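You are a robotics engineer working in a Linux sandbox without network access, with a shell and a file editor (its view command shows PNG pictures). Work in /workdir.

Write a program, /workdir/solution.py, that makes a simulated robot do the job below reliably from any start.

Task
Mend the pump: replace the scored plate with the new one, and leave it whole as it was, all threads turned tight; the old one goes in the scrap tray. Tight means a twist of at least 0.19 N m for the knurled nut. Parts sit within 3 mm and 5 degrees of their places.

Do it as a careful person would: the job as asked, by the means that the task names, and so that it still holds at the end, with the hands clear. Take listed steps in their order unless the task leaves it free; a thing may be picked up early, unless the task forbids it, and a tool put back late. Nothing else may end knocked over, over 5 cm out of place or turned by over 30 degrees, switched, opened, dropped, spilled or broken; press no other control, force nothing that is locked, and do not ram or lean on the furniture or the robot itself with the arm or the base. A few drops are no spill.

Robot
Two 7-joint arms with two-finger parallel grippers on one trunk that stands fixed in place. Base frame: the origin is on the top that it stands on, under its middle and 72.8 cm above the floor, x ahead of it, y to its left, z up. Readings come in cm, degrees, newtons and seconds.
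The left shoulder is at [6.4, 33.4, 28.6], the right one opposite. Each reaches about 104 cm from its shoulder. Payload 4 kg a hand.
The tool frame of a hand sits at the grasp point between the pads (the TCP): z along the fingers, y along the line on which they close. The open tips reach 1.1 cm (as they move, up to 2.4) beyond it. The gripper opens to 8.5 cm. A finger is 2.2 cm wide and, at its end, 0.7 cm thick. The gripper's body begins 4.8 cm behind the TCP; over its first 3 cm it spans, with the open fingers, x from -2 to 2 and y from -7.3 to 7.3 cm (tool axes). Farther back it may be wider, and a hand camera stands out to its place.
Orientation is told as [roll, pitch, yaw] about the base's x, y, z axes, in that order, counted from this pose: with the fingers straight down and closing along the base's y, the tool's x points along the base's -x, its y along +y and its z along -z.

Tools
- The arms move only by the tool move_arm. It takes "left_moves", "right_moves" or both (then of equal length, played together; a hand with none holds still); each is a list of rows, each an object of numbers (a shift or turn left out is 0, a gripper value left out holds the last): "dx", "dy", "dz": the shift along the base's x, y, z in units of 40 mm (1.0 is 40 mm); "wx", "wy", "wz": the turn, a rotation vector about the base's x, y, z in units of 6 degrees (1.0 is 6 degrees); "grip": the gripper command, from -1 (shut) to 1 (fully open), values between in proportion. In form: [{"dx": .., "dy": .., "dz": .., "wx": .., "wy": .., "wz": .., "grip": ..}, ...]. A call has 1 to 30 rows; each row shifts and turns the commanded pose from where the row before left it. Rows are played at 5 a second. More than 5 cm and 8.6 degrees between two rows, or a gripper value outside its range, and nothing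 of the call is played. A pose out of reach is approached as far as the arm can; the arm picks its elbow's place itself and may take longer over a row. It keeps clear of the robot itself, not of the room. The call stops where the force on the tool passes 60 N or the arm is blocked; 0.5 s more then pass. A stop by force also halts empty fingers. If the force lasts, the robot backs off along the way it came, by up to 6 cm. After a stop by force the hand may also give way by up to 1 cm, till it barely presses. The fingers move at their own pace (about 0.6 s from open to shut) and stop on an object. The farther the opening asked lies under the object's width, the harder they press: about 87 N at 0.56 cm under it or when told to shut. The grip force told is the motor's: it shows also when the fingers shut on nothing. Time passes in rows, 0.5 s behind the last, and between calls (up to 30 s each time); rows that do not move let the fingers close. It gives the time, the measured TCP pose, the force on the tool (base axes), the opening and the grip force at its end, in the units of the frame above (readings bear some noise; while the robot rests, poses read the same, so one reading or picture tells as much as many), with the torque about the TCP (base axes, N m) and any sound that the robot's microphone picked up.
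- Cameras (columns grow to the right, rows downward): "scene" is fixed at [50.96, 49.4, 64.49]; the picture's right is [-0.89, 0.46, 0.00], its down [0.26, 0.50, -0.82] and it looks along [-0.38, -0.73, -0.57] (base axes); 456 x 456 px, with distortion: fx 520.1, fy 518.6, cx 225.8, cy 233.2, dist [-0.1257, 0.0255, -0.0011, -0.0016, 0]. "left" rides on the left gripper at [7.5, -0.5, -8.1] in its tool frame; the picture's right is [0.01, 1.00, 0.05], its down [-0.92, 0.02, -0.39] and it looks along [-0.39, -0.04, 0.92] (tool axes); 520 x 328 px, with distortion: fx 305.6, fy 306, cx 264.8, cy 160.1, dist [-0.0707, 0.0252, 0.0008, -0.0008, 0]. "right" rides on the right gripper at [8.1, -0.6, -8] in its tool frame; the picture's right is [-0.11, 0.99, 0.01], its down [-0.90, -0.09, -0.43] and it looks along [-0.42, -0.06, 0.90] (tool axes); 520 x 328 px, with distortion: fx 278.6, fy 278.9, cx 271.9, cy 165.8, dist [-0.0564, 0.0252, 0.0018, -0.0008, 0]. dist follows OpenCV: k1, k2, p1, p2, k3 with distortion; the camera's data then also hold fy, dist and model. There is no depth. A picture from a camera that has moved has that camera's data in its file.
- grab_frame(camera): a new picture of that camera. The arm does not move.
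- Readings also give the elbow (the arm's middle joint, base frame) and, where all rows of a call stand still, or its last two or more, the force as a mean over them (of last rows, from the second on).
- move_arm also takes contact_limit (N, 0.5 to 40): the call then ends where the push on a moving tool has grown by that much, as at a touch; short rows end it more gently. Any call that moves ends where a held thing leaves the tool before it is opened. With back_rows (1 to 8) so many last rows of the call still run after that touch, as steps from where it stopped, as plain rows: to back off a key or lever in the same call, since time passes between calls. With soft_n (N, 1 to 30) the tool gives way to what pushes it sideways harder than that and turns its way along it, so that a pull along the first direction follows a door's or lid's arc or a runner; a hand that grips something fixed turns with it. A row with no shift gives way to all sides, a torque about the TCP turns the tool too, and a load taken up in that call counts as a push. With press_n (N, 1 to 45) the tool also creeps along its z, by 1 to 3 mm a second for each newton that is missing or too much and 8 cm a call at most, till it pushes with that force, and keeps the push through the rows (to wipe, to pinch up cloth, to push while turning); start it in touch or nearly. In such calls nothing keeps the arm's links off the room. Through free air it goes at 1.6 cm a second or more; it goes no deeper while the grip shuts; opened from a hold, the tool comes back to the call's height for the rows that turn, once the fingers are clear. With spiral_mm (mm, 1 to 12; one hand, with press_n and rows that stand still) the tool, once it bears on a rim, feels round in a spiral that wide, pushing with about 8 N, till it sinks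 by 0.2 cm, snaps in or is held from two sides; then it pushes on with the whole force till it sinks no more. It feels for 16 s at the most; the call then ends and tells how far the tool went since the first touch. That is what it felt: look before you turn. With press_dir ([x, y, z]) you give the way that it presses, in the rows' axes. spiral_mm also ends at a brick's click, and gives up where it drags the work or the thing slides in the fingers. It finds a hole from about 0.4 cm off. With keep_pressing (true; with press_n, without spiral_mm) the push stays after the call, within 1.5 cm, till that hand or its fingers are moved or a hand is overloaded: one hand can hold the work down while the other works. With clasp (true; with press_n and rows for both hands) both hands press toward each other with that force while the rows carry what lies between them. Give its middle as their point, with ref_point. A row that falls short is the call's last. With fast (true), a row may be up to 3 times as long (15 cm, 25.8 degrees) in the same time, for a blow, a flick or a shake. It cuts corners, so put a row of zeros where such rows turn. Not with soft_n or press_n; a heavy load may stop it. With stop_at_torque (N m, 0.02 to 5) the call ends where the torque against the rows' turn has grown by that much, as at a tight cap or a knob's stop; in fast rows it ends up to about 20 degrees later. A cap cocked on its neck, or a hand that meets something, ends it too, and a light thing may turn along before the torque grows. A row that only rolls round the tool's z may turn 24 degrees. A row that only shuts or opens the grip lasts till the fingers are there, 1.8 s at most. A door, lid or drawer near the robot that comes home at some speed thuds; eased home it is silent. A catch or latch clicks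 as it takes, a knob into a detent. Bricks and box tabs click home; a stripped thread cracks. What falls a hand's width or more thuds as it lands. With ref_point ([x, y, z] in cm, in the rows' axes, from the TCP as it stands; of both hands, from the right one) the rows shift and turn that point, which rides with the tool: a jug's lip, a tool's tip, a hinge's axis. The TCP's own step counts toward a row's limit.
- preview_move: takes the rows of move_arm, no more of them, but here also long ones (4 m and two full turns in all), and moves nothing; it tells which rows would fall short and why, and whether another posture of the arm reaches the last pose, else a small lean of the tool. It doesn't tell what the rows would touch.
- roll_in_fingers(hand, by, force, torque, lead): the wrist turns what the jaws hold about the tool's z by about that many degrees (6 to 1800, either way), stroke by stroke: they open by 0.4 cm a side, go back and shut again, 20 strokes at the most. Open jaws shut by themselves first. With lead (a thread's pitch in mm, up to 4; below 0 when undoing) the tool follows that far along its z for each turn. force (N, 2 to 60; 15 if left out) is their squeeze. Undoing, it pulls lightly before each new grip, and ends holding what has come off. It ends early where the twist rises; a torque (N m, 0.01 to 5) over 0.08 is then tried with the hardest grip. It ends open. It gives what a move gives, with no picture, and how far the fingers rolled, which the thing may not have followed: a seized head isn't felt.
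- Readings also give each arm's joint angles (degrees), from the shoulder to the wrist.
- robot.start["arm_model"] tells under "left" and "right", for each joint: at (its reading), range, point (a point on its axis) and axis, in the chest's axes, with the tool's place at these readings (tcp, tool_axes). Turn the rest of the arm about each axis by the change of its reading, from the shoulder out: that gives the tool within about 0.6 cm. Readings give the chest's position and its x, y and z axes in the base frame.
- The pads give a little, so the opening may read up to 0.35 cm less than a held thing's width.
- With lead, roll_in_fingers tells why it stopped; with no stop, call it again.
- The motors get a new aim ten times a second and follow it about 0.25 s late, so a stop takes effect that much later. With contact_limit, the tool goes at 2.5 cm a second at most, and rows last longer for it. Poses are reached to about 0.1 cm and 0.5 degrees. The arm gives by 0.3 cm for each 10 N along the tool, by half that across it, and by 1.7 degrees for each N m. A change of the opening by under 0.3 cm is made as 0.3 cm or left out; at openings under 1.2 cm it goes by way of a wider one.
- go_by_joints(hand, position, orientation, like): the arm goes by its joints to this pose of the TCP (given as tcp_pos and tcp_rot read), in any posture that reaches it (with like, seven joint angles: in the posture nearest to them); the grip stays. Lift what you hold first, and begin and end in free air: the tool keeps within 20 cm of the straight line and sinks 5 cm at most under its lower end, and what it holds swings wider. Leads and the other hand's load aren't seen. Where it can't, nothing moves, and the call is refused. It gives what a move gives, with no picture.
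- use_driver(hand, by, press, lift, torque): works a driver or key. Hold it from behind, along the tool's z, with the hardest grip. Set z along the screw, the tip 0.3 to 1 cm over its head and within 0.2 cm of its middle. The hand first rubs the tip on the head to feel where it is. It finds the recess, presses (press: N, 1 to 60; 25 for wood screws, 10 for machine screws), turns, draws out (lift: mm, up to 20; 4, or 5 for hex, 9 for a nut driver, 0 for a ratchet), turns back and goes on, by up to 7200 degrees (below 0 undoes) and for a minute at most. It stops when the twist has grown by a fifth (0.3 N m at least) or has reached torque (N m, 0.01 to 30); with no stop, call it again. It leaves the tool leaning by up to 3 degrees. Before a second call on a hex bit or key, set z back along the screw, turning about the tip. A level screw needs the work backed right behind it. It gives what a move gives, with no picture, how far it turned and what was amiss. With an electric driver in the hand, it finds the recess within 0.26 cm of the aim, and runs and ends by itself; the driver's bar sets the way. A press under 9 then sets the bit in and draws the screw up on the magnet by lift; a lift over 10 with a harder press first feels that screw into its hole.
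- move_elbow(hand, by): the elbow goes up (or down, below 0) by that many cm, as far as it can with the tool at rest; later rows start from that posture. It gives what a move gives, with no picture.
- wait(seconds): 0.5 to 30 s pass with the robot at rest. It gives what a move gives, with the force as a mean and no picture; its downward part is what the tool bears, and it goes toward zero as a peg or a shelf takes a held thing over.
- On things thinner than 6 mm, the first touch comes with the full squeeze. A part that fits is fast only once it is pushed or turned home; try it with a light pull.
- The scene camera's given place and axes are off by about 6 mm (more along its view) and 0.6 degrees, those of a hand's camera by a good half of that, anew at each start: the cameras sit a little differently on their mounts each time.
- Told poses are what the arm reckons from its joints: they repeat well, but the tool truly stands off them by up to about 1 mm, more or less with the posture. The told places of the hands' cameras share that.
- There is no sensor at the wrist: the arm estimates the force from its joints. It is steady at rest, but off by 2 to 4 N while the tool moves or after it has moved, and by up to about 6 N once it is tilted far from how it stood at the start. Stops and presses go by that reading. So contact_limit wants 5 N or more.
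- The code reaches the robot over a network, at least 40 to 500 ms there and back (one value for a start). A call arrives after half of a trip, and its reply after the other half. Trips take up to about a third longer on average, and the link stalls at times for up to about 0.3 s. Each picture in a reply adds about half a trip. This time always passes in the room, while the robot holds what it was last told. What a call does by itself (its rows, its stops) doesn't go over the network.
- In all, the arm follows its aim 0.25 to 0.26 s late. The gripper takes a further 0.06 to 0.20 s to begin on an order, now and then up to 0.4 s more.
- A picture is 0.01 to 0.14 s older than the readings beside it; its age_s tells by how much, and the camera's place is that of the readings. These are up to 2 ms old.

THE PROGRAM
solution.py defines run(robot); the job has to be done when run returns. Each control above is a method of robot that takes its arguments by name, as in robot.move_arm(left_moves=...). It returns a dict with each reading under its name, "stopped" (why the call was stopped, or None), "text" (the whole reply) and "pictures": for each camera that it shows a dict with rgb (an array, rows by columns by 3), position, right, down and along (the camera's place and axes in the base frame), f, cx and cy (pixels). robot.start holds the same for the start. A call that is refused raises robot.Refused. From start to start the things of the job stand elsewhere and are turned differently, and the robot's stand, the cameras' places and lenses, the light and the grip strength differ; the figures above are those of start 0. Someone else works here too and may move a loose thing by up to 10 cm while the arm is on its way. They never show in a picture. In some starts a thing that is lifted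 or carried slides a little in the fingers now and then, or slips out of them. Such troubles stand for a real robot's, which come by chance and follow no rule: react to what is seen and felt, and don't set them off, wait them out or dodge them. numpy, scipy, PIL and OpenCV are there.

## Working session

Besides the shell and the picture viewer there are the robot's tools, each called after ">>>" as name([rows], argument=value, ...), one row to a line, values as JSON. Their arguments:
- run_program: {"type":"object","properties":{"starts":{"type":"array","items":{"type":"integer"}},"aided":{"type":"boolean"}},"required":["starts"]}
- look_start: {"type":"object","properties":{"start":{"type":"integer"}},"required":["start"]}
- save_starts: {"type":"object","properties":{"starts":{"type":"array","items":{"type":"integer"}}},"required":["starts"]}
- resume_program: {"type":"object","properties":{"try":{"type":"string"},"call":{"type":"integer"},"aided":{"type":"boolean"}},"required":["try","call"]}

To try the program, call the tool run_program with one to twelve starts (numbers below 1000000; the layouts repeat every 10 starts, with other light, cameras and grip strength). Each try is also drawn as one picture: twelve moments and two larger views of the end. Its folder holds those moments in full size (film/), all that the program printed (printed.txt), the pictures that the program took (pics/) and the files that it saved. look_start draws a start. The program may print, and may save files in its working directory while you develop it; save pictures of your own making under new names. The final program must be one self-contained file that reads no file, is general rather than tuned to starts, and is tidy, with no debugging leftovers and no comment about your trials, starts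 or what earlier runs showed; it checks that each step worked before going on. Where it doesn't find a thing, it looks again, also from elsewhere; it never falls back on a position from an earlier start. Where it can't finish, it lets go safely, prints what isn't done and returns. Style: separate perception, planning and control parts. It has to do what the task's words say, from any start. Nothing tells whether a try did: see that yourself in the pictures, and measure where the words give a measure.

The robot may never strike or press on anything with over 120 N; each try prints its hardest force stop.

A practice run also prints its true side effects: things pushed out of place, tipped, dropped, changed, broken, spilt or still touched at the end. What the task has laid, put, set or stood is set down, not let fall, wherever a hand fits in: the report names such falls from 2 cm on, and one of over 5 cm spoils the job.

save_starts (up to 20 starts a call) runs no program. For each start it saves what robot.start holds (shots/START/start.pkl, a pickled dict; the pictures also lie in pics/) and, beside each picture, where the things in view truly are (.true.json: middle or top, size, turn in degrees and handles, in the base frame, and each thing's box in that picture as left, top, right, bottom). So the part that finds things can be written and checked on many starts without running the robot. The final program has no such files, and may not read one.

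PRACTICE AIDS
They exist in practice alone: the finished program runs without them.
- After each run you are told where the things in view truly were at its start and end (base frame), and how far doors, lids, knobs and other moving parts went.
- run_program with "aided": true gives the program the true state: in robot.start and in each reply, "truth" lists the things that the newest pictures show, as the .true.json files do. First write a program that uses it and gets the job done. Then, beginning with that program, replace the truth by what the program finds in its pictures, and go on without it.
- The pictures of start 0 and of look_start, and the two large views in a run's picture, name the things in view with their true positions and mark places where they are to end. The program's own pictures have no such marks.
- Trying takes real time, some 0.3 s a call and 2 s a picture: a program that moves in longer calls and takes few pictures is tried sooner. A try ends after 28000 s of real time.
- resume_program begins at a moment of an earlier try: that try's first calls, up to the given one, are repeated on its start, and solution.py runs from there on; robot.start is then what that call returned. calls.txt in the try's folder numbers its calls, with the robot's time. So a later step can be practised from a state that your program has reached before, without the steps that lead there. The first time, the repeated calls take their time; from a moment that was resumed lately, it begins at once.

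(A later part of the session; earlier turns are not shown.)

```bash
cd /workdir; cat src/p0_base.py src/p1_shapes.py
```

```text
"""Mend the gear pump: strip it, scrap the scored plate, and rebuild it round the new one.

The file has five parts: the shapes of the things, perception, planning, control, and the job.
Lengths are in cm and angles in degrees. A pose is a 4 x 4 matrix, in the base frame unless said
otherwise. A grasp is the tool's pose in the frame of the thing that it holds.
"""
import contextlib
import copy
import itertools
from dataclasses import dataclass, replace
from functools import cached_property

import cv2
import numpy as np
from scipy import ndimage
from scipy.optimize import least_squares
from scipy.spatial.transform import Rotation


# ======================================================================================
# Geometry
# ======================================================================================

UP = np.array([0.0, 0.0, 1.0])
SQUARE = np.array([[1.0, 1.0], [-1.0, 1.0], [-1.0, -1.0], [1.0, -1.0]])
FINGERS_DOWN = np.diag([1.0, -1.0, -1.0, 1.0])  # the tool upright, its camera toward +x


def shift(x=0.0, y=0.0, z=0.0):
    """A translation; arrays give a stack of them."""
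    offset = np.stack(np.broadcast_arrays(x, y, z), -1)
    pose = np.tile(np.eye(4), offset.shape[:-1] + (1, 1))
    pose[..., :3, 3] = offset
    return pose


def turn(x=0.0, y=0.0, z=0.0):
    """The rotation with this rotation vector; arrays give a stack of them."""
    vector = np.stack(np.broadcast_arrays(x, y, z), -1)
    pose = np.tile(np.eye(4), vector.shape[:-1] + (1, 1))
    matrices = Rotation.from_rotvec(vector.reshape(-1, 3), degrees=True).as_matrix()
    pose[..., :3, :3] = matrices.reshape(vector.shape[:-1] + (3, 3))
    return pose


def frame(axes, origin):
    pose = shift(*origin)
    pose[:3, :3] = axes
    return pose


def inverse(pose):
    return np.linalg.inv(pose)


def apply(pose, points):
    """The points as the pose, or each of a stack of poses, places them."""
    return points @ np.swapaxes(pose[..., :3, :3], -1, -2) + pose[..., None, :3, 3]


def nudged(pose, change):
    """The pose shifted and turned by six values in its own axes."""
    return pose @ shift(*change[:3]) @ turn(*change[3:6])


def rotation_between(start, end):
    return Rotation.from_matrix(end[:3, :3] @ start[:3, :3].T).as_rotvec(degrees=True)


def difference(start, end):
    """How far two poses lie apart, and by what angle."""
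    return length(end[:3, 3] - start[:3, 3]), length(rotation_between(start, end))


def between(start, end, shares):
    """Poses on the straight way from one pose to another."""
    poses = turn(*np.outer(rotation_between(start, end), shares)) @ start
    poses[:, :3, 3] = start[:3, 3] + np.outer(shares, end[:3, 3] - start[:3, 3])
    return poses


def length(vectors):
    return np.linalg.norm(vectors, axis=-1)


def unit(vectors):
    return vectors / np.maximum(length(vectors), 1e-9)[..., None]


def direction(angles):
    return np.stack([np.cos(np.radians(angles)), np.sin(np.radians(angles))], -1)


def bearing(vectors):
    return np.degrees(np.arctan2(vectors[..., 1], vectors[..., 0]))


def wrapped(angles):
    return (angles + 180) % 360 - 180


def heading(pose):
    """The turn about the vertical that is left when the pose is set upright."""
    return np.degrees(np.arctan2(pose[..., 1, 0] - pose[..., 0, 1], pose[..., 0, 0] + pose[..., 1, 1]))


def tilt(pose):
    return np.degrees(np.arccos(np.clip(pose[..., 2, 2], -1, 1)))


def at_height(points, z):
    return np.concatenate([points, np.broadcast_to(z, points.shape[:-1])[..., None]], -1)


def lattice(xs, ys):
    return np.stack(np.meshgrid(xs, ys, indexing="ij"), -1)


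def disc_of_points(radius, step):
    """Lattice points within the radius, the nearest to the middle first."""
    ticks = np.arange(-(radius // step), radius // step + 1) * step
    points = lattice(ticks, ticks).reshape(-1, 2)
    points = points[length(points) <= radius + 1e-6]
    return points[np.argsort(length(points), kind="stable")]


# ======================================================================================
# Shapes
# ======================================================================================

@dataclass
class Prism:
    """An upright prism over a convex outline. Without a colour it is a hole."""
    outline: np.ndarray
    low: float
    high: float
    colour: str = None
    bevel: float = 0.0  # of its upper rim
    radius: float = 0.0  # if it is a cylinder

    @cached_property
    def middle(self):
        return self.outline.mean(0)

    @cached_property
    def extent(self):
        return length(self.outline - self.middle).max()

    @cached_property
    def sides(self):
        return np.roll(self.outline, -1, 0) - self.outline

    @cached_property
    def outward(self):
        return unit(self.sides[:, ::-1] * [1, -1])

    @cached_property
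    def corners(self):
        return np.vstack([at_height(self.outline, z) for z in (self.low, self.high)])

    def scaled(self, scale):
        return Prism(self.outline * scale, self.low * scale, self.high * scale,
                     self.colour, self.bevel * scale, self.radius * scale)

    def placed(self, pose):
        """The prism as an upright pose places it."""
        return replace(self, outline=apply(pose, at_height(self.outline, 0.0))[:, :2],
                       low=self.low + pose[2, 3], high=self.high + pose[2, 3])

    def contains(self, points, margin):
        x, y, z = points.T
        leeway = margin - np.clip(z - self.high + self.bevel, 0, self.bevel)
        inside = ((z > self.low - margin) & (z < self.high + margin)
                  & ((x - self.middle[0]) ** 2 + (y - self.middle[1]) ** 2 < (self.extent + leeway) ** 2))
        if not self.radius:
            beyond = points[inside, :2] @ self.outward.T - (self.outward * self.outline).sum(1)
            inside[inside] = beyond.max(1) < leeway[inside]
        return inside

    def edges(self, spacing):
        """Points on its edges, and the way that the edge runs at each."""
        if self.radius:
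            count = max(16, int(2 * np.pi * self.radius / spacing))
            outward = direction(np.arange(count) * 360 / count)
            rim, feet = self.middle + outward * self.radius, np.zeros((0, 2))
        else:
            counts = np.maximum(length(self.sides) / spacing, 2).astype(int)
            outward = np.repeat(self.outward, counts, 0)
            rim = np.vstack([corner + np.outer((np.arange(count) + 0.5) / count, side)
                             for corner, side, count in zip(self.outline, self.sides, counts)])
            feet = self.outline[(self.outward * np.roll(self.outward, 1, 0)).sum(1) < 0.7]
        rims = [at_height(rim, self.low), at_height(rim, self.high - self.bevel)]
        if self.bevel:
            rims.append(at_height(rim - self.bevel * outward, self.high))
        uprights = self.uprights(feet, spacing)
        along = [at_height(outward[:, ::-1] * [-1, 1], 0.0)] * len(rims) + [np.tile(UP, (len(uprights), 1))]
        return np.vstack(rims + [uprights]), np.vstack(along)

    def uprights(self, feet, spacing):
        count = int((self.high - self.bevel - self.low) / spacing)
        levels = self.low + (np.arange(count) + 0.5) * spacing
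        return at_height(np.repeat(feet, count, 0), np.tile(levels, len(feet)))

    def limbs(self, eye, spacing):
        """Points on the two lines that bound a cylinder as seen from the eye."""
        toward = eye[:2] - self.middle
        if not self.radius or not self.colour or length(toward) < 3 * self.radius:
            return np.zeros((0, 3))
        half = np.degrees(np.arccos(self.radius / length(toward)))
        feet = self.middle + direction(bearing(toward) + np.array([-half, half])) * self.radius
        return self.uprights(feet, spacing)


def cylinder(diameter, low, high, colour=None, x=0.0, y=0.0, bevel=0.0):
    return Prism(direction(np.arange(0, 360, 30)) * diameter / 2 + [x, y], low, high, colour, bevel, diameter / 2)


def block(long, wide, low, high, colour, bevel=0.0):
    return Prism(SQUARE * [long / 2, wide / 2], low, high, colour, bevel)


def spokes(count, flank, low, high, colour):
    """Teeth or jaws round the z axis. The flank lists (radius, half width), from the root outward."""
    flank = np.array(flank)
    spoke = Prism(np.vstack([flank * [1, -1], flank[::-1]]), low, high, colour)
    return [spoke.placed(turn(z=360 * k / count)) for k in range(count)]


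class Shape:
    """A rigid thing made of prisms, with its origin under its middle."""
    SIGHT_STEPS = np.r_[0.06, 0.12, 0.2, np.arange(0.3, 2, 0.2), np.arange(2, 14, 0.45)]

    def __init__(self, prisms):
        self.prisms = prisms
        self.solids = [prism for prism in prisms if prism.colour]
        self.colour = self.solids[0].colour
        self.corners = np.vstack([prism.corners for prism in self.solids])
        self.radius = length(self.corners[:, :2]).max()
        self.height = self.corners[:, 2].max()
        self.middle = UP * self.height / 2
        self.spacing = 0.35 if self.radius > 4 else 0.2
        self.sketches = {}

    def contains(self, points, skin=0.01):
        flat = points.reshape(-1, 3)
        near = (flat[:, 2] < self.height) & (flat[:, 2] > 0) & (length(flat[:, :2]) < self.radius)
        if near.any():
            close = flat[near]
            inside = np.any([prism.contains(close, -skin) for prism in self.solids], 0)
            for prism in self.prisms:
                if not prism.colour:
                    inside[inside] = ~prism.contains(close[inside], skin)
            near[near] = inside
        return near.reshape(points.shape[:-1])

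    def hides(self, points, eye):
        rays = points[:, None] + unit(eye - points)[:, None] * self.SIGHT_STEPS[:, None]
        return self.contains(rays).any(1)

    @cached_property
    def edges(self):
        """The prisms' edges, but for those that lie flush in a face or inside the shape."""
        points, along = map(np.vstack, zip(*[prism.edges(self.spacing) for prism in self.prisms]))
        across = np.cross(along, UP)
        filled = sum(self.contains(points + 0.02 * (side * across + up * UP), 0).astype(int)
                     for side, up in direction(np.arange(22.5, 360, 45)))
        crease = (filled % 4 > 0) | (along @ UP > 0.5)
        return points[crease], along[crease]

    def edges_from(self, eye, count=None):
        """The edges that an eye in the shape's frame sees, as pairs of close points; or a sample of them."""
        limbs = np.vstack([prism.limbs(eye, self.spacing) for prism in self.prisms])
        points = np.vstack([self.edges[0], limbs])
        along = np.vstack([self.edges[1], np.tile(UP, (len(limbs), 1))])
        picked = np.linspace(0, len(points) - 1, count or len(points)).round().astype(int)
        picked = picked[~self.hides(points[picked], eye)]
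        return np.stack([points, points + 0.02 * along], 1)[picked]

    @cached_property
    def patches(self):
        """Points on the faces that have the shape's main colour."""
        ring = at_height(direction(np.arange(0, 360, 90)) * self.spacing, 0.0)
        points = []
        for prism in self.solids:
            if prism.colour == self.colour:
                level = (prism.low + prism.high) / 2
                spots = at_height(disc_of_points(self.radius, self.radius / 4), level)
                spots = spots[prism.contains(spots, 0) & self.contains(spots[:, None] + ring).all(1), :2]
                points += [at_height(spots, prism.low), at_height(spots, prism.high)]
                if prism.radius:
                    points.append(at_height(prism.outline, level))
        return np.vstack(points)

    def patches_from(self, eye):
        return self.patches[~self.hides(self.patches, eye)]

    def sketch_from(self, eye):
        """A few edges and patches as seen from about this direction."""
        key = tuple(np.round(6 * unit(eye - self.middle)))
        if key not in self.sketches:
            self.sketches[key] = self.edges_from(eye, 110 + 8 * len(self.prisms)), self.patches_from(eye)
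        return self.sketches[key]

    @cached_property
    def hull(self):
        """A sparse set of points all round the shape, for clearance checks."""
        points = np.vstack([self.corners, self.edges[0]])
        return points[np.unique(np.round(points / min(1.5, self.radius / 2)), axis=0, return_index=True)[1]]

    @cached_property
    def core(self):
        """The hull drawn in a little, so that a pose that is slightly off doesn't reach into a wall."""
        return self.hull - 0.3 * unit(self.hull - self.middle)


# The pump's design, at its nominal size. Its x axis runs from the drive gear to the idler.
STUD_X, AXLE_X = 5.67, 1.42
STUD_TOP, SHAFT_TOP, CASE_TOP, COVER_TOP = 8.58, 9.5, 5.55, 7.27
THREAD_PITCH, THREAD_LENGTH = 0.125, 0.87

PUMP_BASE = [
    block(17.97, 9.46, 0.12, 0.9, "green", bevel=0.29),
    block(14.05, 4.41, 0.9, 3.365, "grey", bevel=0.21),
    *[cylinder(0.92, 0.9, 1.04, "black", x, y) for x, y in SQUARE * [7.74, 3.59]],
    *[cylinder(0.75, 3.365, top, "grey", side * x, bevel=0.11)
      for x, top in ((STUD_X, STUD_TOP), (AXLE_X, 5.32)) for side in (-1, 1)],
]
GEAR = [
    cylinder(2.17, 0, 1.42, "black"),
    cylinder(1.51, 1.42, 3.085, "grey", bevel=0.13),
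    *spokes(10, [(1.03, 0.166), (1.43, 0.204), (1.665, 0.03)], 0, 1.42, "black"),
]
SHAFT = [cylinder(1.11, 3.085, 5.44, "grey", bevel=0.13)]
NUT = [cylinder(2.61, 0.54, 1.48, "brass", bevel=0.09), cylinder(1.4, 0, 0.54, "brass"), cylinder(0.88, 0, 1.48)]
COUPLING = [
    cylinder(2.44, 0.04, 2.42, "grey", bevel=0.09),
    cylinder(1.22, 0.04, 2.42),
    *spokes(3, [(0.715, 0.26), (1.12, 0.26)], 2.42, 3.04, "grey"),
]


@dataclass
class Design:
    """What a part is like, where it sits in the pump, and where the fingers take it."""
    prisms: list
    seat: np.ndarray  # its pose in the pump
    entry: float  # the level in the pump where it meets what it slides onto
    period: float  # the turn after which it looks the same
    width: float  # between the fingers
    grip_level: float = 0.08  # how far down the fingers go
    grip_top: float = 0.0  # where the cylinder ends that they hold
    pinch: float = 0.3  # how far behind the fingertips its axis crosses the pads
    tipped: tuple = ()  # the tilts that it can rest at on its side


def plate_design(wide, thick, bore, colour, level, entry):
    holes = [cylinder(diameter, 0, thick, x=side * x)
             for diameter, x in ((0.77, STUD_X), (bore, AXLE_X)) for side in (-1, 1)]
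    return Design([block(14.0, wide, 0, thick, colour), *holes], shift(z=level), entry, 180, wide)


DESIGNS = {  # from the bottom of the stack to its top
    "scored plate": plate_design(4.65, 0.61, 0.77, "brown", 3.39, STUD_TOP),
    "new plate": plate_design(4.65, 0.61, 0.77, "brass", 3.39, STUD_TOP),
    "gear case": plate_design(4.94, 1.48, 3.42, "grey", 4.05, STUD_TOP),
    "drive gear": Design(GEAR + SHAFT, shift(-AXLE_X, 0, 4.06), CASE_TOP, 36, 1.51, 1.65, 3.0, 0.7, (90, 105)),
    "idler gear": Design(GEAR, shift(AXLE_X, 0, 4.06) @ turn(z=18), CASE_TOP, 36, 1.51, 1.65, 3.0, 0.7, (90, 118)),
    "seal plate": plate_design(5.22, 0.51, 1.55, "orange", 5.57, SHAFT_TOP),
    "cover": plate_design(5.5, 1.095, 1.55, "green", 6.14, SHAFT_TOP),
    "first nut": Design(NUT, shift(STUD_X, 0, COVER_TOP), STUD_TOP, 15, 2.61, 0.5, 1.48, 0.5, (90, 50)),
    "second nut": Design(NUT, shift(-STUD_X, 0, COVER_TOP), STUD_TOP, 15, 2.61, 0.5, 1.48, 0.5, (90, 50)),
    "coupling": Design(COUPLING, shift(-AXLE_X, 0, COVER_TOP), SHAFT_TOP, 120, 2.44, 0.5, 2.42, 0.8, (90,)),
}


TRAY_HEIGHT, TRAY_WALL = 3.4, 0.3


def tray_shape(long, wide):
    """An open box. Its walls are prisms of their own, so that a map of heights shows its inside."""
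    walls = [block(span, TRAY_WALL, 0, TRAY_HEIGHT, "red").placed(turn(z=90 * k) @ shift(y=(other - TRAY_WALL) / 2))
             for k, (span, other) in enumerate([(long, wide), (wide, long)] * 2)]
    return Shape([block(long, wide, 0, TRAY_WALL, "red"), *walls])


# The robot. Its arms stand on two columns, and a pole between them leans back.
COLUMNS = {"left": np.array([6.0, 33.0]), "right": np.array([6.0, -33.0])}
SHOULDER_LEVEL, UPPER_ARM, FOREARM, WRIST_TO_TCP = 28.6, 42.08, 31.43, 30.95
FULLY_OPEN, NEARLY_SHUT = 8.5, 0.8
NO_LOAD = np.zeros((0, 3))
TRUNK = [
    *[cylinder(9.8, 0, 150, "grey", *column) for column in COLUMNS.values()],
    *[block(10.8, 10.8, 0, 0.6, "black").placed(shift(*column)) for column in COLUMNS.values()],
    cylinder(11.4, 0, 5, "black"),
    block(20, 5.6, 0, 10, "black").placed(shift(-2.5)),
    *[cylinder(5.6, 0, 150, "black", x) for x in range(-15, 1, 3)],
]


def fingertip(opening):
    """How far the fingertips reach beyond the TCP at this opening."""
    return 1.1 + 0.922 * (np.sqrt(5.71 ** 2 - (opening / 2 - 0.49) ** 2) - 4.3)


def finger_pieces(opening):
    """The fingers and their links as convex bodies in the tool's frame, each with eight corners."""
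    inner, tip = opening / 2, fingertip(opening)
    sections = [np.array([(x, y, z) for x in (-half, half) for y in span]) for half, span, z in (
        (1.1, (inner, inner + 0.7), tip),
        (1.1, (inner, inner + 1.1), tip - 1.9),
        (1.1, (inner, inner + 2.0), tip - 3.8),
        (1.5, (inner, inner + 3.1), tip - 5.0),
        (2.0, (0.0, 6.4 + 0.1 * opening), -5.5))]
    return [np.vstack(pair) * [1, side, 1] for pair in zip(sections, sections[1:]) for side in (1, -1)]
```

```bash
cd /workdir; cat src/p5_control.py | head -520
```

```text
# ======================================================================================
# Control
# ======================================================================================

class Mishap(Exception):
    """A step did not work, and may be tried anew."""


class Missing(Mishap):
    """A search of the whole bench was in vain."""


class OutOfReach(Mishap):
    """The arm has no way to a pose, and stays in free air."""


READY, FOLDED = (9.5, 71.6, 98.9), (-8.0, 40.0, 60.0)  # the bends of shoulder, elbow and wrist
STILL = {"dx": 0.0}
TIGHT = 0.19  # N m
# The camera's side, its distance, and how far beside the pump it is aimed.
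CALIBRATION_LOOKS = [(-135, 21, 2), (-90, 33, -11), (-45, 21, -4), (45, 21, 4), (90, 33, 11), (135, 21, -2)]


def rows_through(poses):
    steps = [np.r_[(end - start)[:3, 3] / 4, rotation_between(start, end) / 6] for start, end in zip(poses, poses[1:])]
    return [dict(zip(("dx", "dy", "dz", "wx", "wy", "wz"), step.tolist())) for step in steps]


def paced(way, pace, turn_pace=8.0, most=None):
    """Poses along the way, one for each row. Downward it goes slowly enough for a stop by force to be gentle."""
    legs = list(zip(way, way[1:]))
    times = np.cumsum([0] + [max(*np.divide(difference(start, end), (pace, turn_pace)), (start - end)[2, 3] / 1.2, 1e-6)
                             for start, end in legs])
    count = min(int(np.ceil(times[-1])), most or np.inf)
    marks = np.interp(np.linspace(0, times[-1], count + 1), times, np.arange(len(way)))
    return [between(*legs[int(mark)], [mark % 1])[0] for mark in marks[:-1]] + [way[-1]]


class Arm:
    """One arm with its gripper and its camera."""

    def __init__(self, robot, hand):
        self.robot, self.hand = robot, hand
        self.read(robot.start)
        self.mount = inverse(self.pose) @ View(robot.start["pictures"][hand]).pose
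        self.azimuth = bearing(self.pose[:2, 3] - COLUMNS[hand])  # a direction in which it is known to have room
        self.sense = np.sign(robot.start["arm_model"][hand]["axis"][0][2])
        self.white, self.correction, self.level = None, np.eye(4), None
        self.loaded, self.pressed = False, 0.0

    def read(self, reply):
        position, angles, self.opening, self.squeeze, force, moment, self.joints = (
            reply[f"{self.hand}_{name}"]
            for name in ("tcp_pos", "tcp_rot", "grip_width", "gripper_force", "ft_force", "moment", "joint angles"))
        self.pose = frame(Rotation.from_euler("xyz", angles, degrees=True).as_matrix() * [-1, 1, -1], position)
        self.push, self.twist = force[2], moment[2]

    def look(self):
        picture = self.robot.grab_frame(camera=self.hand)["pictures"][self.hand]
        return View(picture, self.white, self.correction, self.pose, self.opening)

    def wait(self, seconds):
        self.read(self.robot.wait(seconds=seconds))

    def stand(self, bends):
        """Go by the joints into a posture high above the bench. The robot doesn't always find the way at once."""
        pitches = np.cumsum(bends)
        up, out = np.array([UPPER_ARM, FOREARM, WRIST_TO_TCP]) @ direction(pitches)
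        pose = (shift(*COLUMNS[self.hand], SHOULDER_LEVEL) @ turn(z=self.azimuth) @ shift(out, 0, up)
                @ turn(y=pitches[2] - 180) @ FINGERS_DOWN)
        for twist in (0, 10, -10, 25, -25):
            angles = Rotation.from_matrix((pose @ turn(z=-twist))[:3, :3] * [-1, 1, -1]).as_euler("xyz", degrees=True)
            like = np.array([self.sense * self.azimuth, bends[0], 0, bends[1], 0, bends[2], self.sense * twist])
            with contextlib.suppress(self.robot.Refused):
                return self.read(self.robot.go_by_joints(hand=self.hand, position=pose[:3, 3].tolist(),
                                                         orientation=angles.tolist(), like=like.tolist()))
        raise Mishap(f"the {self.hand} arm finds no way to its posture")

    def play(self, rows, **options):
        """Play rows. Tells whether they ran to their end."""
        for first in range(0, len(rows), 30):
            reply = self.robot.move_arm(**{f"{self.hand}_moves": rows[first:first + 30]}, **options)
            self.read(reply)
            if self.loaded and (self.squeeze < 3 or "left the tool" in (reply["stopped"] or "")):
                self.loaded = False
                raise Mishap("a part slipped out of the fingers")
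            if reply["stopped"]:
                self.pressed = 0.0
                return False
        return True

    def grip(self, opening):
        """Move the fingers, and stop pressing. Tells by how much the twist on the tool fell as they moved."""
        before = self.twist
        self.play([{"grip": float(2 * opening / FULLY_OPEN - 1)}, STILL])
        fall = before - self.twist
        if self.pressed:
            self.aim_lower(-self.pressed)
        return fall

    def can_follow(self, way):
        rows = rows_through(paced(way, 3.0, most=30))
        return "fall short" not in self.robot.preview_move(**{f"{self.hand}_moves": rows})["text"]

    def follow(self, way, pace, turn_pace=8.0, **options):
        return self.play(rows_through(paced(way, pace, turn_pace)) + [STILL], **options)

    def go(self, target, pace=1.2, within=0.06):
        """Go straight to a pose, and make up for what is missed."""
        for _ in range(3):
            distance, angle = difference(self.pose, target)
            if distance < within and angle < 7 * within:
                return
            if not self.follow([self.pose, target], pace):
                raise Mishap("the arm was stopped")
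        if difference(self.pose, target)[0] > within + 0.3:
            raise Mishap("the arm fell short")

    def feel_to(self, target, pace=0.3):
        """Go straight to a pose, or till something is in the way. Tells how far off it stays."""
        while True:
            before = self.pose
            arrived = self.follow([self.pose, target], pace, contact_limit=9)
            if arrived or difference(before, target)[0] - difference(self.pose, target)[0] < 0.12:
                return difference(self.pose, target)[0]

    def ease_to(self, target, slack, spin):
        """Slide a held part along its pins to a pose, wriggling it where it catches. Tells whether it got there."""
        for width in (0.1, 0.13, 0.2, 0.28, 0.2):
            if self.feel_to(target, 0.4) < slack + width:
                return True
            phases = np.arange(0, 721, 45)
            swell = np.sin(np.radians(phases / 4)) ** 2
            x, y = 1.3 * width * swell * direction(phases).T
            pivot = shift(*self.pose[:3, 3])
            wriggle = (shift(x, y, np.clip((target - self.pose)[2, 3], -0.25, 0.15)) @ pivot
                       @ turn(z=spin * width * swell * np.sin(np.radians(1.5 * phases))) @ inverse(pivot) @ self.pose)
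            self.play(rows_through([self.pose, *wriggle]))
        return False

    def roll(self, angle, turn_pace=8.4, **options):
        """Turn the tool about its own axis, anticlockwise from above. Tells whether it went all the way."""
        return self.follow(self.pose @ turn(z=-np.linspace(0, angle, 4)), 1.0, turn_pace, **options)

    def press(self, force):
        """Bear down with about this force, unless what is under the tool gives way."""
        height, wanted = self.pose[2, 3], self.push + force
        while wanted - self.push > 4 and self.pressed < force / 17 and self.pose[2, 3] > height - 0.15:
            self.aim_lower(min((wanted - self.push) / 25, 0.7))
            if not self.pressed:
                raise Mishap("the arm was stopped")

    def aim_lower(self, depth):
        """Aim the tool lower than it can go. The arm gives like a spring, and splays outward unless aimed inward."""
        self.pressed += depth
        inward = unit(COLUMNS[self.hand] - self.pose[:2, 3])
        self.play(rows_through([np.eye(4), shift(*0.28 * depth * inward, -depth)]))

    def lift_elbow(self):
        """Rolling the tool swings the elbow out to the side; bring it back up if it is far out."""
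        if abs(self.joints[2]) > 25:
            self.read(self.robot.move_elbow(hand=self.hand, by=15))


class Mover:
    """Moves one hand at a time about the bench, and looks at things with it."""

    def __init__(self, robot):
        self.robot = robot
        self.arms = {hand: Arm(robot, hand) for hand in COLUMNS}
        self.arm = None  # the one in use; the other is folded out of its way
        self.held, self.grasp = None, None
        self.scene = Scene()
        self.planner = Planner(self.scene)
        self.overviews = []
        self.pump_seen_by = None  # the arm that has seen the pump since it was last touched

    @property
    def load(self):
        return apply(inverse(self.grasp), self.held.shape.hull) if self.held else NO_LOAD

    def unfold(self, hand):
        """Bring an arm into its working posture, and the other out of its way. This also rights a wrist that is bent over."""
        if self.arm is not self.arms[hand] or (self.arm.joints[5] < 0 and not self.held):
            if self.arm:
                self.withdraw()
                self.arm.stand(FOLDED)
            self.arm = self.arms[hand]
            self.arm.stand(READY)

    def use(self, hand):
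        self.unfold(hand)
        if self.arm.level is None:
            self.calibrate()
        self.scene.level = self.arm.level

    def withdraw(self):
        place = COLUMNS[self.arm.hand] + 38 * direction(self.arm.azimuth)
        self.travel(shift(*place, 42) @ turn(z=self.arm.azimuth) @ FINGERS_DOWN)

    def above(self, tool, opening=None):
        return Terrain(self.scene).above(tool, opening or self.arm.opening, self.load, wary=False)

    @contextlib.contextmanager
    def trying(self, tool):
        """If something goes wrong at this pose of the tool, the planner is to shun it."""
        try:
            yield
        except Mishap:
            self.planner.refused.append((self.arm.hand, tool))
            raise

    def travel(self, goal, within=0.3):
        """Go to a pose in free air."""
        arm = self.arm
        way = Terrain(self.scene).route(arm.hand, arm.pose, goal, arm.opening, self.load)
        arm.lift_elbow()
        with self.trying(goal):
            if way is None or not arm.can_follow(way):
                raise OutOfReach("the arm has no way to where it is needed")
            if not arm.follow(way, 2.0 if self.held else 3.0):
                raise Mishap("the arm was stopped")
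            arm.go(goal, within=within)

    def look(self):
        for view in self.overviews:
            view.forget()
        if self.held:
            self.held.pose = self.arm.pose @ inverse(self.grasp)
        return self.arm.look()

    def look_at(self, target, distance, facing=None):
        arm = self.arm
        for _ in range(5):
            cost, tool = self.planner.viewpoint(arm.hand, arm.pose, arm.mount, self.load, target, distance, facing)
            if not np.isfinite(cost):
                break
            with contextlib.suppress(OutOfReach):
                self.travel(tool)
                if not self.held and arm.opening < FULLY_OPEN - 0.5:
                    arm.grip(FULLY_OPEN)
                return self.look()
        raise OutOfReach("the arm can't get a look")

    def hand_to_see(self, target):
        def cost(arm):
            look = self.planner.viewpoint(arm.hand, arm.pose, arm.mount, NO_LOAD, target, 25)[0]
            return look + self.planner.CHANGE_OF_HANDS * (arm is not self.arm)
        return (self.arm if self.held else min(self.arms.values(), key=cost)).hand

    def survey(self):
        """Look all round from high up, with each hand in turn, and map the bench."""
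        for arm in self.arms.values():
            arm.go(shift(z=max(38 - arm.pose[2, 3], 0)) @ arm.pose, 3.0, 1.0)
            arm.stand(READY)
            arm.stand(FOLDED)
        views = [View(self.robot.grab_frame(camera="scene")["pictures"]["scene"])]
        views[0].white = white_of(views)
        for arm in self.arms.values():
            arm.stand(READY)
            for angle in (-135, 90, 90, 90):
                arm.roll(angle)
                views.append(arm.look())
            arm.roll(-135)
            arm.stand(FOLDED)
            arm.white = white_of(views[-4:])
            for view in views[-4:]:
                view.white = arm.white
        self.arm, self.overviews = None, views
        self.scene.map_bench(views, [])

    def feel_bench(self):
        """The bench's height as the hand in use reckons it."""
        arm = self.arm
        tool = self.planner.bare_spot(arm.hand, arm.pose)
        arm.grip(3.0)
        self.travel(shift(z=2.5) @ tool)
        if arm.feel_to(shift(z=-2.5) @ tool) < 0.3:
            raise Mishap("the bench wasn't felt")
        level = arm.pose[2, 3] - fingertip(arm.opening)
        arm.go(shift(z=3) @ arm.pose, within=0.3)
        return level

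    def calibrate(self):
        """Find how the camera of the hand in use sits, by looks all round the pump; at first, the pump's size too."""
        arm, scene = self.arm, self.scene
        first = all(other.level is None for other in self.arms.values())
        scene.level = self.feel_bench()
        scene.move_pump(scene.on_bench(scene.pump.pose))
        views = []
        for side, distance, aside in CALIBRATION_LOOKS:
            facing = bearing(scene.pump.centre[:2] - COLUMNS[arm.hand]) + side
            views.append(self.look_at(scene.pump.centre + at_height(aside * direction(facing + 90), 0), distance, facing))
        self.overviews += views
        sightings = scene.pump_sightings(views)
        if len(sightings) >= 4:
            arm.correction, pose, size = calibrate(sightings, scene.assembly, scene.on_bench(sightings[0][1]), 0.04 * first)
            scene.resize(size)
            scene.stand_pump(pose)
        elif first:
            scene.forget_pump()
            raise Mishap("the pump wasn't seen from enough sides")
        arm.level, self.pump_seen_by = scene.level, None

    def check_pump(self, view):
        self.pump_seen_by = self.arm if self.scene.spot_pump(view) else None
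        if not self.pump_seen_by:
            raise Mishap("the pump isn't where it was")

    def look_at_pump(self):
        """Make sure of the pump's pose, from other sides if need be."""
        scene = self.scene
        facings = [None, *heading(scene.pump.pose) + np.array([0, 90, 180, 270])]
        if not any(scene.spot_pump(self.look_at(scene.pump.centre, 28, facing)) for facing in facings):
            raise Mishap("the pump isn't to be seen")
        self.pump_seen_by = self.arm

    def find_pump(self):
        scene = self.scene
        hints = scene.sightings(scene.assembly, self.overviews, scene.level, np.arange(0, 360, 10))[:4]
        for pose in hints + [shift(*place, scene.level) for place in scene.bench.stations([25, 0])]:
            target = pose[:3, 3] + 4 * UP
            self.unfold(self.hand_to_see(target))
            view = self.look_at(target, 30)
            scene.stand_pump(scene.on_bench(pose))
            match = scene.match_pump(view, 14, np.arange(0, 360, 8), FREE)
            if match.support > SURE and tilt(match.pose) < 8 and abs(match.pose[2, 3]) < 5:
                scene.stand_pump(scene.on_bench(match.pose))
                scene.map_bench(self.overviews + [view], scene.things())
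                return
            scene.forget_pump()
        raise Mishap("the pump isn't to be seen")

    def find_tray(self):
        """Look for the tray where it was or seems to be, from several sides; else all over the bench."""
        scene = self.scene
        hinted = scene.tray.pose is not None or scene.spot_tray(self.overviews)
        for place in [scene.tray.centre[:2]] if hinted else scene.bench.stations(scene.pump.centre):
            target, views = np.append(place, scene.level + TRAY_HEIGHT), []
            self.use(self.hand_to_see(target))
            for facing in (None, 0, 120, 240) if hinted else (None,):
                views.append(self.look_at(target, 32, facing))
                views[-1].clear = views[-1].sight_past(scene.parts_that_are("held"))
                if scene.spot_tray(views):
                    self.overviews += views
                    return
        scene.tray.pose = None
        raise Mishap("the scrap tray isn't to be seen")

    def find(self, part):
        """Look for a part: where it was last or seems to be, and then all over the bench."""
        scene, dismissed = self.scene, []
        if part.pose is None:
            hints = scene.sightings(part.shape, self.overviews, scene.level + 1, np.arange(0, 180, 10))[:4]
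        else:
            hints = [part.pose]
        targets = [pose[:3, 3] for pose in hints or [scene.pump.pose]]
        for target in targets + list(at_height(scene.bench.stations(targets[0] + 5), scene.level)):
            views, matches = self.seek(part, target, 30, 22)
            for match in distinct(dismissed + matches, 2)[len(dismissed):][:3]:
                dismissed.append(match)
                if part.is_round or match.support < BEYOND_DOUBT:
                    match = best_of(self.seek(part, replace(part, pose=match.pose).centre, 21, 1.5)[1])
                if match.support > (SEEN if part.is_round else SURE):
                    scene.place(part, match.pose)
                    scene.spot_neighbours(part, views)
                    self.overviews += views
                    return
        raise Missing(f"the {part.name} isn't to be seen on the bench")

    def seek(self, part, target, distance, radius):
        """Looks from all round a target, and the matches of a part in them. For a plate, one clear look will do."""
        views, matches = [], []
        self.use(self.hand_to_see(target))
        outward = bearing(target[:2] - COLUMNS[self.arm.hand])
        for facings in ([None], outward + np.array([-115, 0, 115])):
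            for facing in facings:
                with contextlib.suppress(OutOfReach):
                    views.append(self.look_at(target, distance, facing))
            if len(views) > part.is_round:
                matches = self.scene.locate(part, views, target, radius)
            if best_of(matches).support > BEYOND_DOUBT:
                break
        return views, matches


class Fitter(Mover):
    """Handles the pump's parts."""
    ATTEMPTS = 16

    def __init__(self, robot):
        super().__init__(robot)
        self.hold_down = 10  # the force on a nut that keeps the pump from turning on the bench
        self.twists = {}  # those measured on each nut

    def attempt(self, step, *arguments):
        """Do a step, anew after each mishap. Raises the last mishap if it never works."""
        failures = 0
        self.planner.refused.clear()
        while True:
            try:
                if failures:
                    self.recover()
                return step(*arguments)
            except (Mishap, self.robot.Refused) as trouble:
                failures += self.ATTEMPTS // 2 if isinstance(trouble, Missing) else 1
                if failures >= self.ATTEMPTS:
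                    raise

    def recover(self):
        """Take note of a dropped part, bring the hand up into free air, and see whether the pump was moved."""
        arm, part = self.arm, self.held
        if not arm:
            return
        if part and not arm.loaded:
            self.scene.drop(part, arm.pose @ inverse(self.grasp))
            self.held = self.pump_seen_by = None
            arm.wait(2.0)
        if not self.held and (part or arm.squeeze > 3 or arm.pressed):
            arm.grip(min(arm.opening + 1.2, FULLY_OPEN))
        self.rise()
        if arm.level is not None and not self.pump_seen_by:
            with contextlib.suppress(Mishap):
                self.look_at_pump()

    def rise(self, least=0.0):
        """Lift the hand and its load clear of the things; where the other arm bars that, a little away from it."""
        arm = self.arm
        target = self.above(shift(z=least) @ arm.pose)
        if difference(arm.pose, target)[0] < 0.3:
            return
        away = shift(*unit(arm.pose[:2, 3] + COLUMNS[arm.hand] - sum(COLUMNS.values())))
        if self.held:
            if not any(arm.ease_to(pose, 0.4, self.held.wriggle) for pose in (target, away @ target)):
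                raise Mishap(f"the {self.held.name} doesn't come free")
            return
        try:
            arm.go(target, within=0.3)
        except Mishap:
            arm.go(away @ target, within=0.5)

    def see(self, part, within=np.inf):
        """Look at a part from here, where it should not be farther off than given."""
        view, before = self.look(), part.pose
        if difference(part.pose, self.scene.seat_of(part))[0] < 3:
            self.check_pump(view)
        if not self.scene.spot(part, view):
            part.state = "lost"
            raise Mishap(f"the {part.name} isn't where it was")
        if length(apply(part.pose, part.shape.hull) - apply(before, part.shape.hull)).max() > within:
            raise Mishap(f"the {part.name} has moved")

    def close_on(self, part, grasp, hardest=False):
        """Bring the fingers down round a part, guided by sight, and close them."""
        arm = self.arm
        tool, width = part.pose @ grasp, part.width_in(grasp)
        opening = Terrain(self.scene, [part]).opening_at(tool, width)
        hover = shift(z=max(self.above(tool, opening)[2, 3] - tool[2, 3], 3.5))
        self.travel(hover @ tool)
        arm.grip(opening)
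        for within, lift in ((2.0, hover), (0.6, np.eye(4))):
            before = part.pose
            with self.trying(tool):
                self.see(part, within)
                tool = carried_along(part, before, tool)
                arm.go(lift @ tool)
                if lift is hover and arm.feel_to(tool, 0.5) > 0.3:
                    raise Mishap(f"the fingers didn't get round the {part.name}")
        if length(part.centre - self.scene.pump.centre) < 9:
            self.pump_seen_by = None
        with self.trying(tool):
            arm.grip(0 if hardest else max(width - 0.5, 0))
            if arm.squeeze < 5 or abs(arm.opening - width) > 0.45:
                raise Mishap(f"the fingers didn't close on the {part.name}")

    def take_up(self, part):
        self.held, self.grasp, part.state = part, inverse(part.pose) @ self.arm.pose, "held"
        self.arm.loaded, part.fell = True, False

    def check_hold(self, view):
        if not self.scene.spot_held(self.held, view, self.arm.pose):
            raise Mishap(f"the {self.held.name} isn't to be seen in the fingers")
        self.grasp = inverse(self.held.pose) @ self.arm.pose

    def pick(self, part, move):
        self.use(move.hand)
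        if move.place == "seat" and self.pump_seen_by is not self.arm:
            self.look_at_pump()
        if part.is_nut and part.state == "seated":
            self.unscrew(part)
        else:
            self.close_on(part, move.grasp)
            self.scene.note_spin(part)
            self.take_up(part)
        self.rise()
        self.check_hold(self.look())

    def put(self, part, move):
        (self.insert if move.place == "seat" else self.set_down)(part, move)
        self.let_go(part)
        self.rise(3.5)
        self.see(part)

    def set_down(self, part, move):
        """Lower the held part till it touches the bench or the tray's floor."""
        arm, wary = self.arm, shift(z=(TRAY_HEIGHT + 1) * (move.place == "tray"))
        self.travel(self.above(wary @ move.goal @ self.grasp))
        self.check_hold(self.look())
        tool = move.goal @ self.grasp
        arm.go(self.above(wary @ tool), within=0.2)
        if arm.feel_to(shift(z=-0.12) @ tool) > 0.6:
            if move.place == "tray":
                self.rise(3)
                self.find_tray()
            else:
                self.scene.note_obstacle(part, move.goal)
            raise Mishap(f"something is in the way of the {part.name}")

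    def insert(self, part, move):
        """Lower the held part into its seat; a nut, onto the start of its thread."""
```

```bash
cd /workdir; sed -n 520,800p src/p5_control.py; cat src/p6_job.py
```

```text
        """Lower the held part into its seat; a nut, onto the start of its thread."""
        arm, scene = self.arm, self.scene

        def hover():
            self.travel(self.above(part.twin_near(scene.seat_of(part), move.goal) @ self.grasp))
            return self.look()

        if self.pump_seen_by is not arm and not part.is_round:
            self.look_at_pump()
        view = hover()
        self.check_hold(view)
        if part.is_round:
            self.check_pump(view)
        elif not scene.shows_pump(view):  # a plate may hide all of it
            if not scene.shows_pump(self.look_at(scene.pump.centre, 28)):
                self.look_at_pump()
            self.check_hold(hover())
        tool = part.twin_near(scene.seat_of(part), part.pose) @ self.grasp
        entry = shift(z=part.design.entry * part.scale - part.seat[2, 3] + 0.3) @ tool
        arm.go(shift(z=arm.pose[2, 3] - tool[2, 3]) @ tool, within=0.2)
        self.pump_seen_by = None
        if arm.feel_to(entry, 0.5) < 0.3:
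            arm.go(entry)
            end, slack = (0.4, 0.45) if part.is_nut else (-0.08, 0.12)
            if arm.ease_to(shift(z=end) @ tool, slack, part.wriggle):
                return
        raise Mishap(f"the {part.name} doesn't go into its seat")

    def let_go(self, part):
        arm = self.arm
        part.pose, part.state = arm.pose @ inverse(self.grasp), "loose"
        self.held, arm.loaded = None, False
        arm.grip(Terrain(self.scene, [part]).opening_at(arm.pose, part.width_in(self.grasp)))

    def shove(self, part):
        """Shove a part that the fingers can't get round."""
        move = self.planner.shove(part, self.arm.hand)
        if not np.isfinite(move.cost):
            part.state = "lost"
            raise Mishap(f"no hand can get at the {part.name}")
        self.use(move.hand)
        arm, tool = self.arm, part.pose @ move.grasp
        self.travel(self.above(shift(z=3.5) @ tool, 4.0))
        arm.grip(4.0)
        self.see(part, 0.7)
        self.planner.refused.append((arm.hand, tool))
        arm.grip(NEARLY_SHUT)
        arm.feel_to(shift(z=-1) @ tool)
        arm.press(7)
        offset = (move.goal @ move.grasp - tool)[:2, 3]
        part.pose, part.state, self.pump_seen_by = move.goal, "lost", None
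        arm.follow([arm.pose, shift(*offset) @ arm.pose], 0.4, contact_limit=18)
        arm.grip(NEARLY_SHUT)
        self.rise(6)

    def retrieve(self, part):
        """Find a lost part; it may just have fallen into its seat."""
        if self.scene.is_in_seat(part):
            self.use(self.hand_to_see(part.centre))
            guess, view = replace(part), self.look_at(part.centre, 22)
            self.check_pump(view)
            if self.scene.spot(guess, view) and guess.state == "seated":
                return self.scene.place(part, guess.pose)
        self.find(part)

    def bring(self, part, place):
        """Bring a part to its seat, into the tray or onto the bench. If it fell where it is to stay, set it down anew."""
        for _ in range(14):
            if part.state == "lost":
                self.retrieve(part)
            there = self.scene.is_at(part, place)
            if there and (not part.fell or part.is_nut or place == "bench"):
                return
            move = self.planner.move(part, place, self.arm.hand, self.grasp if self.held else None)
            if np.isfinite(move.cost):
                (self.put if self.held else self.pick)(part, move)
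            elif there:
                return
            elif part.state == "loose":
                self.shove(part)
            else:
                raise Mishap(f"no hand can move the {part.name}")
        raise Mishap(f"the {part.name} doesn't stay where it is put")

    def slide_pump(self, goal):
        """Slide the closed pump over the bench, as far toward the goal as a hand can, unless it stands near it."""
        scene = self.scene
        terrain = Terrain(scene, [scene.pump, *scene.parts_that_are("seated")])
        for pose in between(scene.pump.pose, scene.on_bench(goal), [1, 0.85, 0.7]):
            distance, angle = difference(scene.pump.pose, pose)
            if distance < 1.2 and angle < 8:
                return
            move = self.planner.slide(terrain, pose, self.arm.hand)
            if np.isfinite(move.cost):
                break
        else:
            raise Mishap("no hand can slide the pump")
        self.use(move.hand)
        arm, cover = self.arm, scene.parts["cover"]
        self.close_on(cover, move.grasp)
        arm.go(scene.on_bench(pose) @ inverse(scene.pump.pose) @ arm.pose, 0.5, 0.3)
        scene.move_pump(scene.on_bench(pose))
        arm.grip(cover.width + 1.2)
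        self.rise()
        self.check_pump(self.look())
        if difference(scene.pump.pose, pose)[0] > 1.2:
            raise Mishap("the pump didn't slide along")

    def grip_nut(self, nut, way, hardest):
        """Grip a nut at the start of a stroke, anticlockwise (1) or clockwise (-1). Gives the stroke's angle."""
        arm = self.arm
        tools = self.planner.strokes(Terrain(self.scene, [nut]), arm.hand, nut, nut.pose)[::way]
        if len(tools) < 8:
            raise Mishap(f"there is no room to turn the {nut.name}")
        if difference(arm.pose, tools[0])[0] > 1:
            self.close_on(nut, inverse(nut.pose) @ tools[0], hardest)
        else:
            arm.grip(nut.width + 0.9)
            if abs(arm.joints[2]) > 58:
                arm.roll(twist_of(arm.hand, tools[len(tools) // 2]) - twist_of(arm.hand, arm.pose))
                arm.lift_elbow()
            arm.roll(twist_of(arm.hand, tools[0]) - twist_of(arm.hand, arm.pose))
            before = nut.pose
            self.see(nut, 1.0)
            arm.go(carried_along(nut, before, tools[0]))
            arm.grip(0 if hardest else nut.width - 0.45)
        return 6.0 * (len(tools) - 1)

    def turn_nut(self, nut, angle, step=360):
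        """Turn the gripped nut, with a look after each step. Tells whether the pump stayed behind, as it should."""
        count = int(np.ceil(abs(angle) / step))
        for _ in range(count):
            before = self.scene.pump.pose
            if abs(angle) < 20:
                self.arm.roll(angle, 4)
            else:
                self.arm.roll(angle / count, stop_at_torque=0.5 if angle < 0 else 1.0)
            self.see(nut)
            if np.sign(angle) * heading(self.scene.pump.pose @ inverse(before)) > 3 + 0.015 * abs(angle) / count:
                return False
        return True

    def hold_harder(self):
        self.hold_down = min(self.hold_down + 13, 36)

    def loosen(self, nut):
        """Start a nut turning. At the very top of its thread it may be caught, till it is turned in a little."""
        if self.scene.rise_of(nut) > 0.45:
            self.grip_nut(nut, -1, False)
            self.arm.press(6)
            self.turn_nut(nut, -60, 30)
            return
        for _ in range(4):
            self.grip_nut(nut, 1, True)
            self.arm.press(self.hold_down)
            if self.turn_nut(nut, 15) and self.turn_nut(nut, 15):
                return
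            self.hold_harder()
        raise Mishap(f"the {nut.name} doesn't turn")

    def unscrew(self, nut):
        """Undo a nut till it rises no more and is seen to come off its stud, and keep hold of it."""
        self.loosen(nut)
        highest, idle = -np.inf, 0
        for count in range(60):
            stroke = self.grip_nut(nut, 1, False)
            if self.scene.rise_of(nut) > highest + 0.06:
                highest, idle = self.scene.rise_of(nut), 0
            if not self.turn_nut(nut, stroke, 360 if count else 30):
                raise Mishap(f"the pump turns with the {nut.name}")
            idle += stroke
            if idle > 560:
                if self.comes_off(nut):
                    return
                idle = 0
        raise Mishap(f"the {nut.name} doesn't come off")

    def comes_off(self, nut):
        """Lift the gripped nut a little. If the pump comes along, let it down again."""
        arm, low = self.arm, self.arm.pose
        self.take_up(nut)
        arm.follow([low, shift(z=0.9) @ low], 0.3)
        if self.scene.pump_stands_flat(self.look()):
            return True
        arm.go(low, 0.3)
        self.let_go(nut)
        self.see(nut)
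        return False

    def screw_down(self, nut):
        """Run a nut down its stud till it is about a turn from its seat. If it binds, take it off again."""
        self.bring(nut, "seat")
        for count in range(60):
            free = 360 * (self.scene.rise_of(nut) - 0.1) / THREAD_PITCH
            if free < 60:
                return
            stroke = self.grip_nut(nut, -1, False)
            self.arm.press(6)
            if not self.turn_nut(nut, -min(stroke, free), 360 if count else 40):
                if self.scene.rise_of(nut) < 0.25:
                    return
                self.unscrew(nut)
                break
        raise Mishap(f"the {nut.name} doesn't run down its stud")

    def strain(self, nut):
        """Turn a nut in by short steps, for a stroke at most, till it resists. Gives the twist that it then bears.

        The wrist's reading drifts as the arm moves, so the twist is measured by its fall as the fingers let go.
        """
        arm = self.arm
        stroke = self.grip_nut(nut, -1, True)
        lowest, readings = arm.pose[2, 3] - 0.3, []
        arm.press(self.hold_down)
        for _ in range(int(stroke // 10)):
            if not self.turn_nut(nut, -10):
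                self.hold_harder()
                break
            readings.append(arm.twist)
            if arm.pose[2, 3] < lowest or surely_over(readings, TIGHT, 0.35):
                break
        on_cover = arm.pose[2, 3] < lowest - 0.15
        return arm.grip(nut.width + 0.9) * (not on_cover)

    def tighten(self, nut):
        """Turn a nut, with the pump pressed onto the bench, till it is measured to be tight."""
        self.screw_down(nut)
        twists, before = self.twists.setdefault(nut, []), self.scene.pump.pose
        for count in itertools.count():
            if surely_over(twists, TIGHT, 0.22):
                break
            if count == 8 or difference(self.scene.pump.pose, before)[1] > 22:
                raise Mishap(f"the {nut.name} doesn't get tight")
            twists.append(self.strain(nut))
        self.rise(3.5)
        self.see(nut)
        if self.scene.rise_of(nut) > 0.15:
            raise Mishap(f"the {nut.name} stays high on its stud")


def surely_over(readings, value, doubt):
    """Whether the last few readings lie over the value by more than their doubt, which is less for more of them."""
    return any(np.mean(readings[-count:]) > value + doubt / np.sqrt(count) for count in range(1, len(readings) + 1))


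def carried_along(part, before, tool):
    """The tool's pose at a part that has moved from a pose; a round part's spin doesn't matter."""
    pose = part.pose
    if part.is_round:
        pose = pose @ turn(z=heading(inverse(pose) @ before))
    return pose @ inverse(before) @ tool


# ======================================================================================
# The job
# ======================================================================================

STRIP_ORDER = ["coupling", "first nut", "second nut", "cover", "seal plate", "idler gear", "drive gear", "gear case"]


class Repair(Fitter):
    """The steps of the repair."""

    def __init__(self, robot):
        super().__init__(robot)
        self.home = self.station = None

    def find_things(self):
        scene = self.scene
        if scene.pump.pose is None:
            self.find_pump()
        self.use(self.planner.station().hand or self.arm.hand)
        self.home = scene.pump.pose
        self.find_tray()
        new_plate = scene.parts["new plate"]
        self.find(new_plate)
        new_plate.pose = new_plate.twin_near(new_plate.pose, scene.pump.pose)
        scene.map_bench(self.overviews, scene.things([new_plate]))

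    def set_up(self):
        """Stand the pump where one hand can work on it, and keep room on the bench for its parts."""
        self.station = self.planner.station()
        if not np.isfinite(self.station.cost):
            self.station = Move(0, self.arm.hand, goal=self.home)
        self.take_station()
        self.reserve_room(self.station.hand)

    def reserve_room(self, hand):
        """The parts that can roll get the best places, unless that leaves no room for a plate."""
        places = {"scored plate": "tray", "new plate": "seat"}
        errands = [(part, places.get(name, "bench")) for name, part in self.scene.parts.items()]
        if not self.planner.reserve(sorted(errands, key=lambda errand: not errand[0].is_round), hand):
            self.planner.reserve([errand for errand in errands if not errand[0].is_round], hand)

    def take_station(self):
        self.slide_pump(self.station.goal)
        self.use(self.station.hand)

    def take_off(self, part):
        if part.is_nut and not self.held:
            self.take_station()
        self.bring(part, "bench")
        self.planner.reserved.pop(part, None)

    def scrap(self, part):
        if not self.held or self.scene.tray.pose is None:
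            self.find_tray()
        self.bring(part, "tray")
        self.find_tray()
        if not self.scene.is_at(part, "tray"):
            raise Mishap(f"the {part.name} isn't in the tray")

    def fit(self, part):
        self.planner.reserved.clear()
        self.bring(part, "seat")
        if part.is_nut:
            self.take_station()
            self.tighten(part)

    def steps(self):
        parts = self.scene.parts
        return [
            ("look round", self.survey),
            ("find the pump, the scrap tray and the new plate", self.find_things),
            ("make room for the work", self.set_up),
            *[(f"take off the {name}", self.take_off, parts[name]) for name in STRIP_ORDER],
            ("put the scored plate in the scrap tray", self.scrap, parts["scored plate"]),
            *[(f"fit the {name}", self.fit, parts[name]) for name in ["new plate", *reversed(STRIP_ORDER)]],
            ("stand the pump where it stood", lambda: self.slide_pump(self.home)),
            ("draw the hand back", self.withdraw),
        ]

    def give_up(self):
        """Set down what is held, on the bench or else right here, and draw the hand back."""
        with contextlib.suppress(Mishap, self.robot.Refused):
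            self.recover()
            if self.held:
                self.attempt(self.bring, self.held, "bench")
        with contextlib.suppress(Mishap, self.robot.Refused):
            if self.held:
                self.arm.feel_to(shift(z=-self.arm.pose[2, 3]) @ self.arm.pose)
                self.let_go(self.held)
        with contextlib.suppress(Mishap, self.robot.Refused):
            if self.arm:
                self.attempt(self.withdraw)


def run(robot):
    repair = Repair(robot)
    steps = repair.steps()
    for done, (_, *step) in enumerate(steps):
        try:
            repair.attempt(*step)
        except (Mishap, robot.Refused) as trouble:
            repair.give_up()
            print(f"Stopped, as {trouble}. Not done: " + "; ".join(words for words, *_ in steps[done:]) + ".")
            return
    print("The pump is mended.")
```

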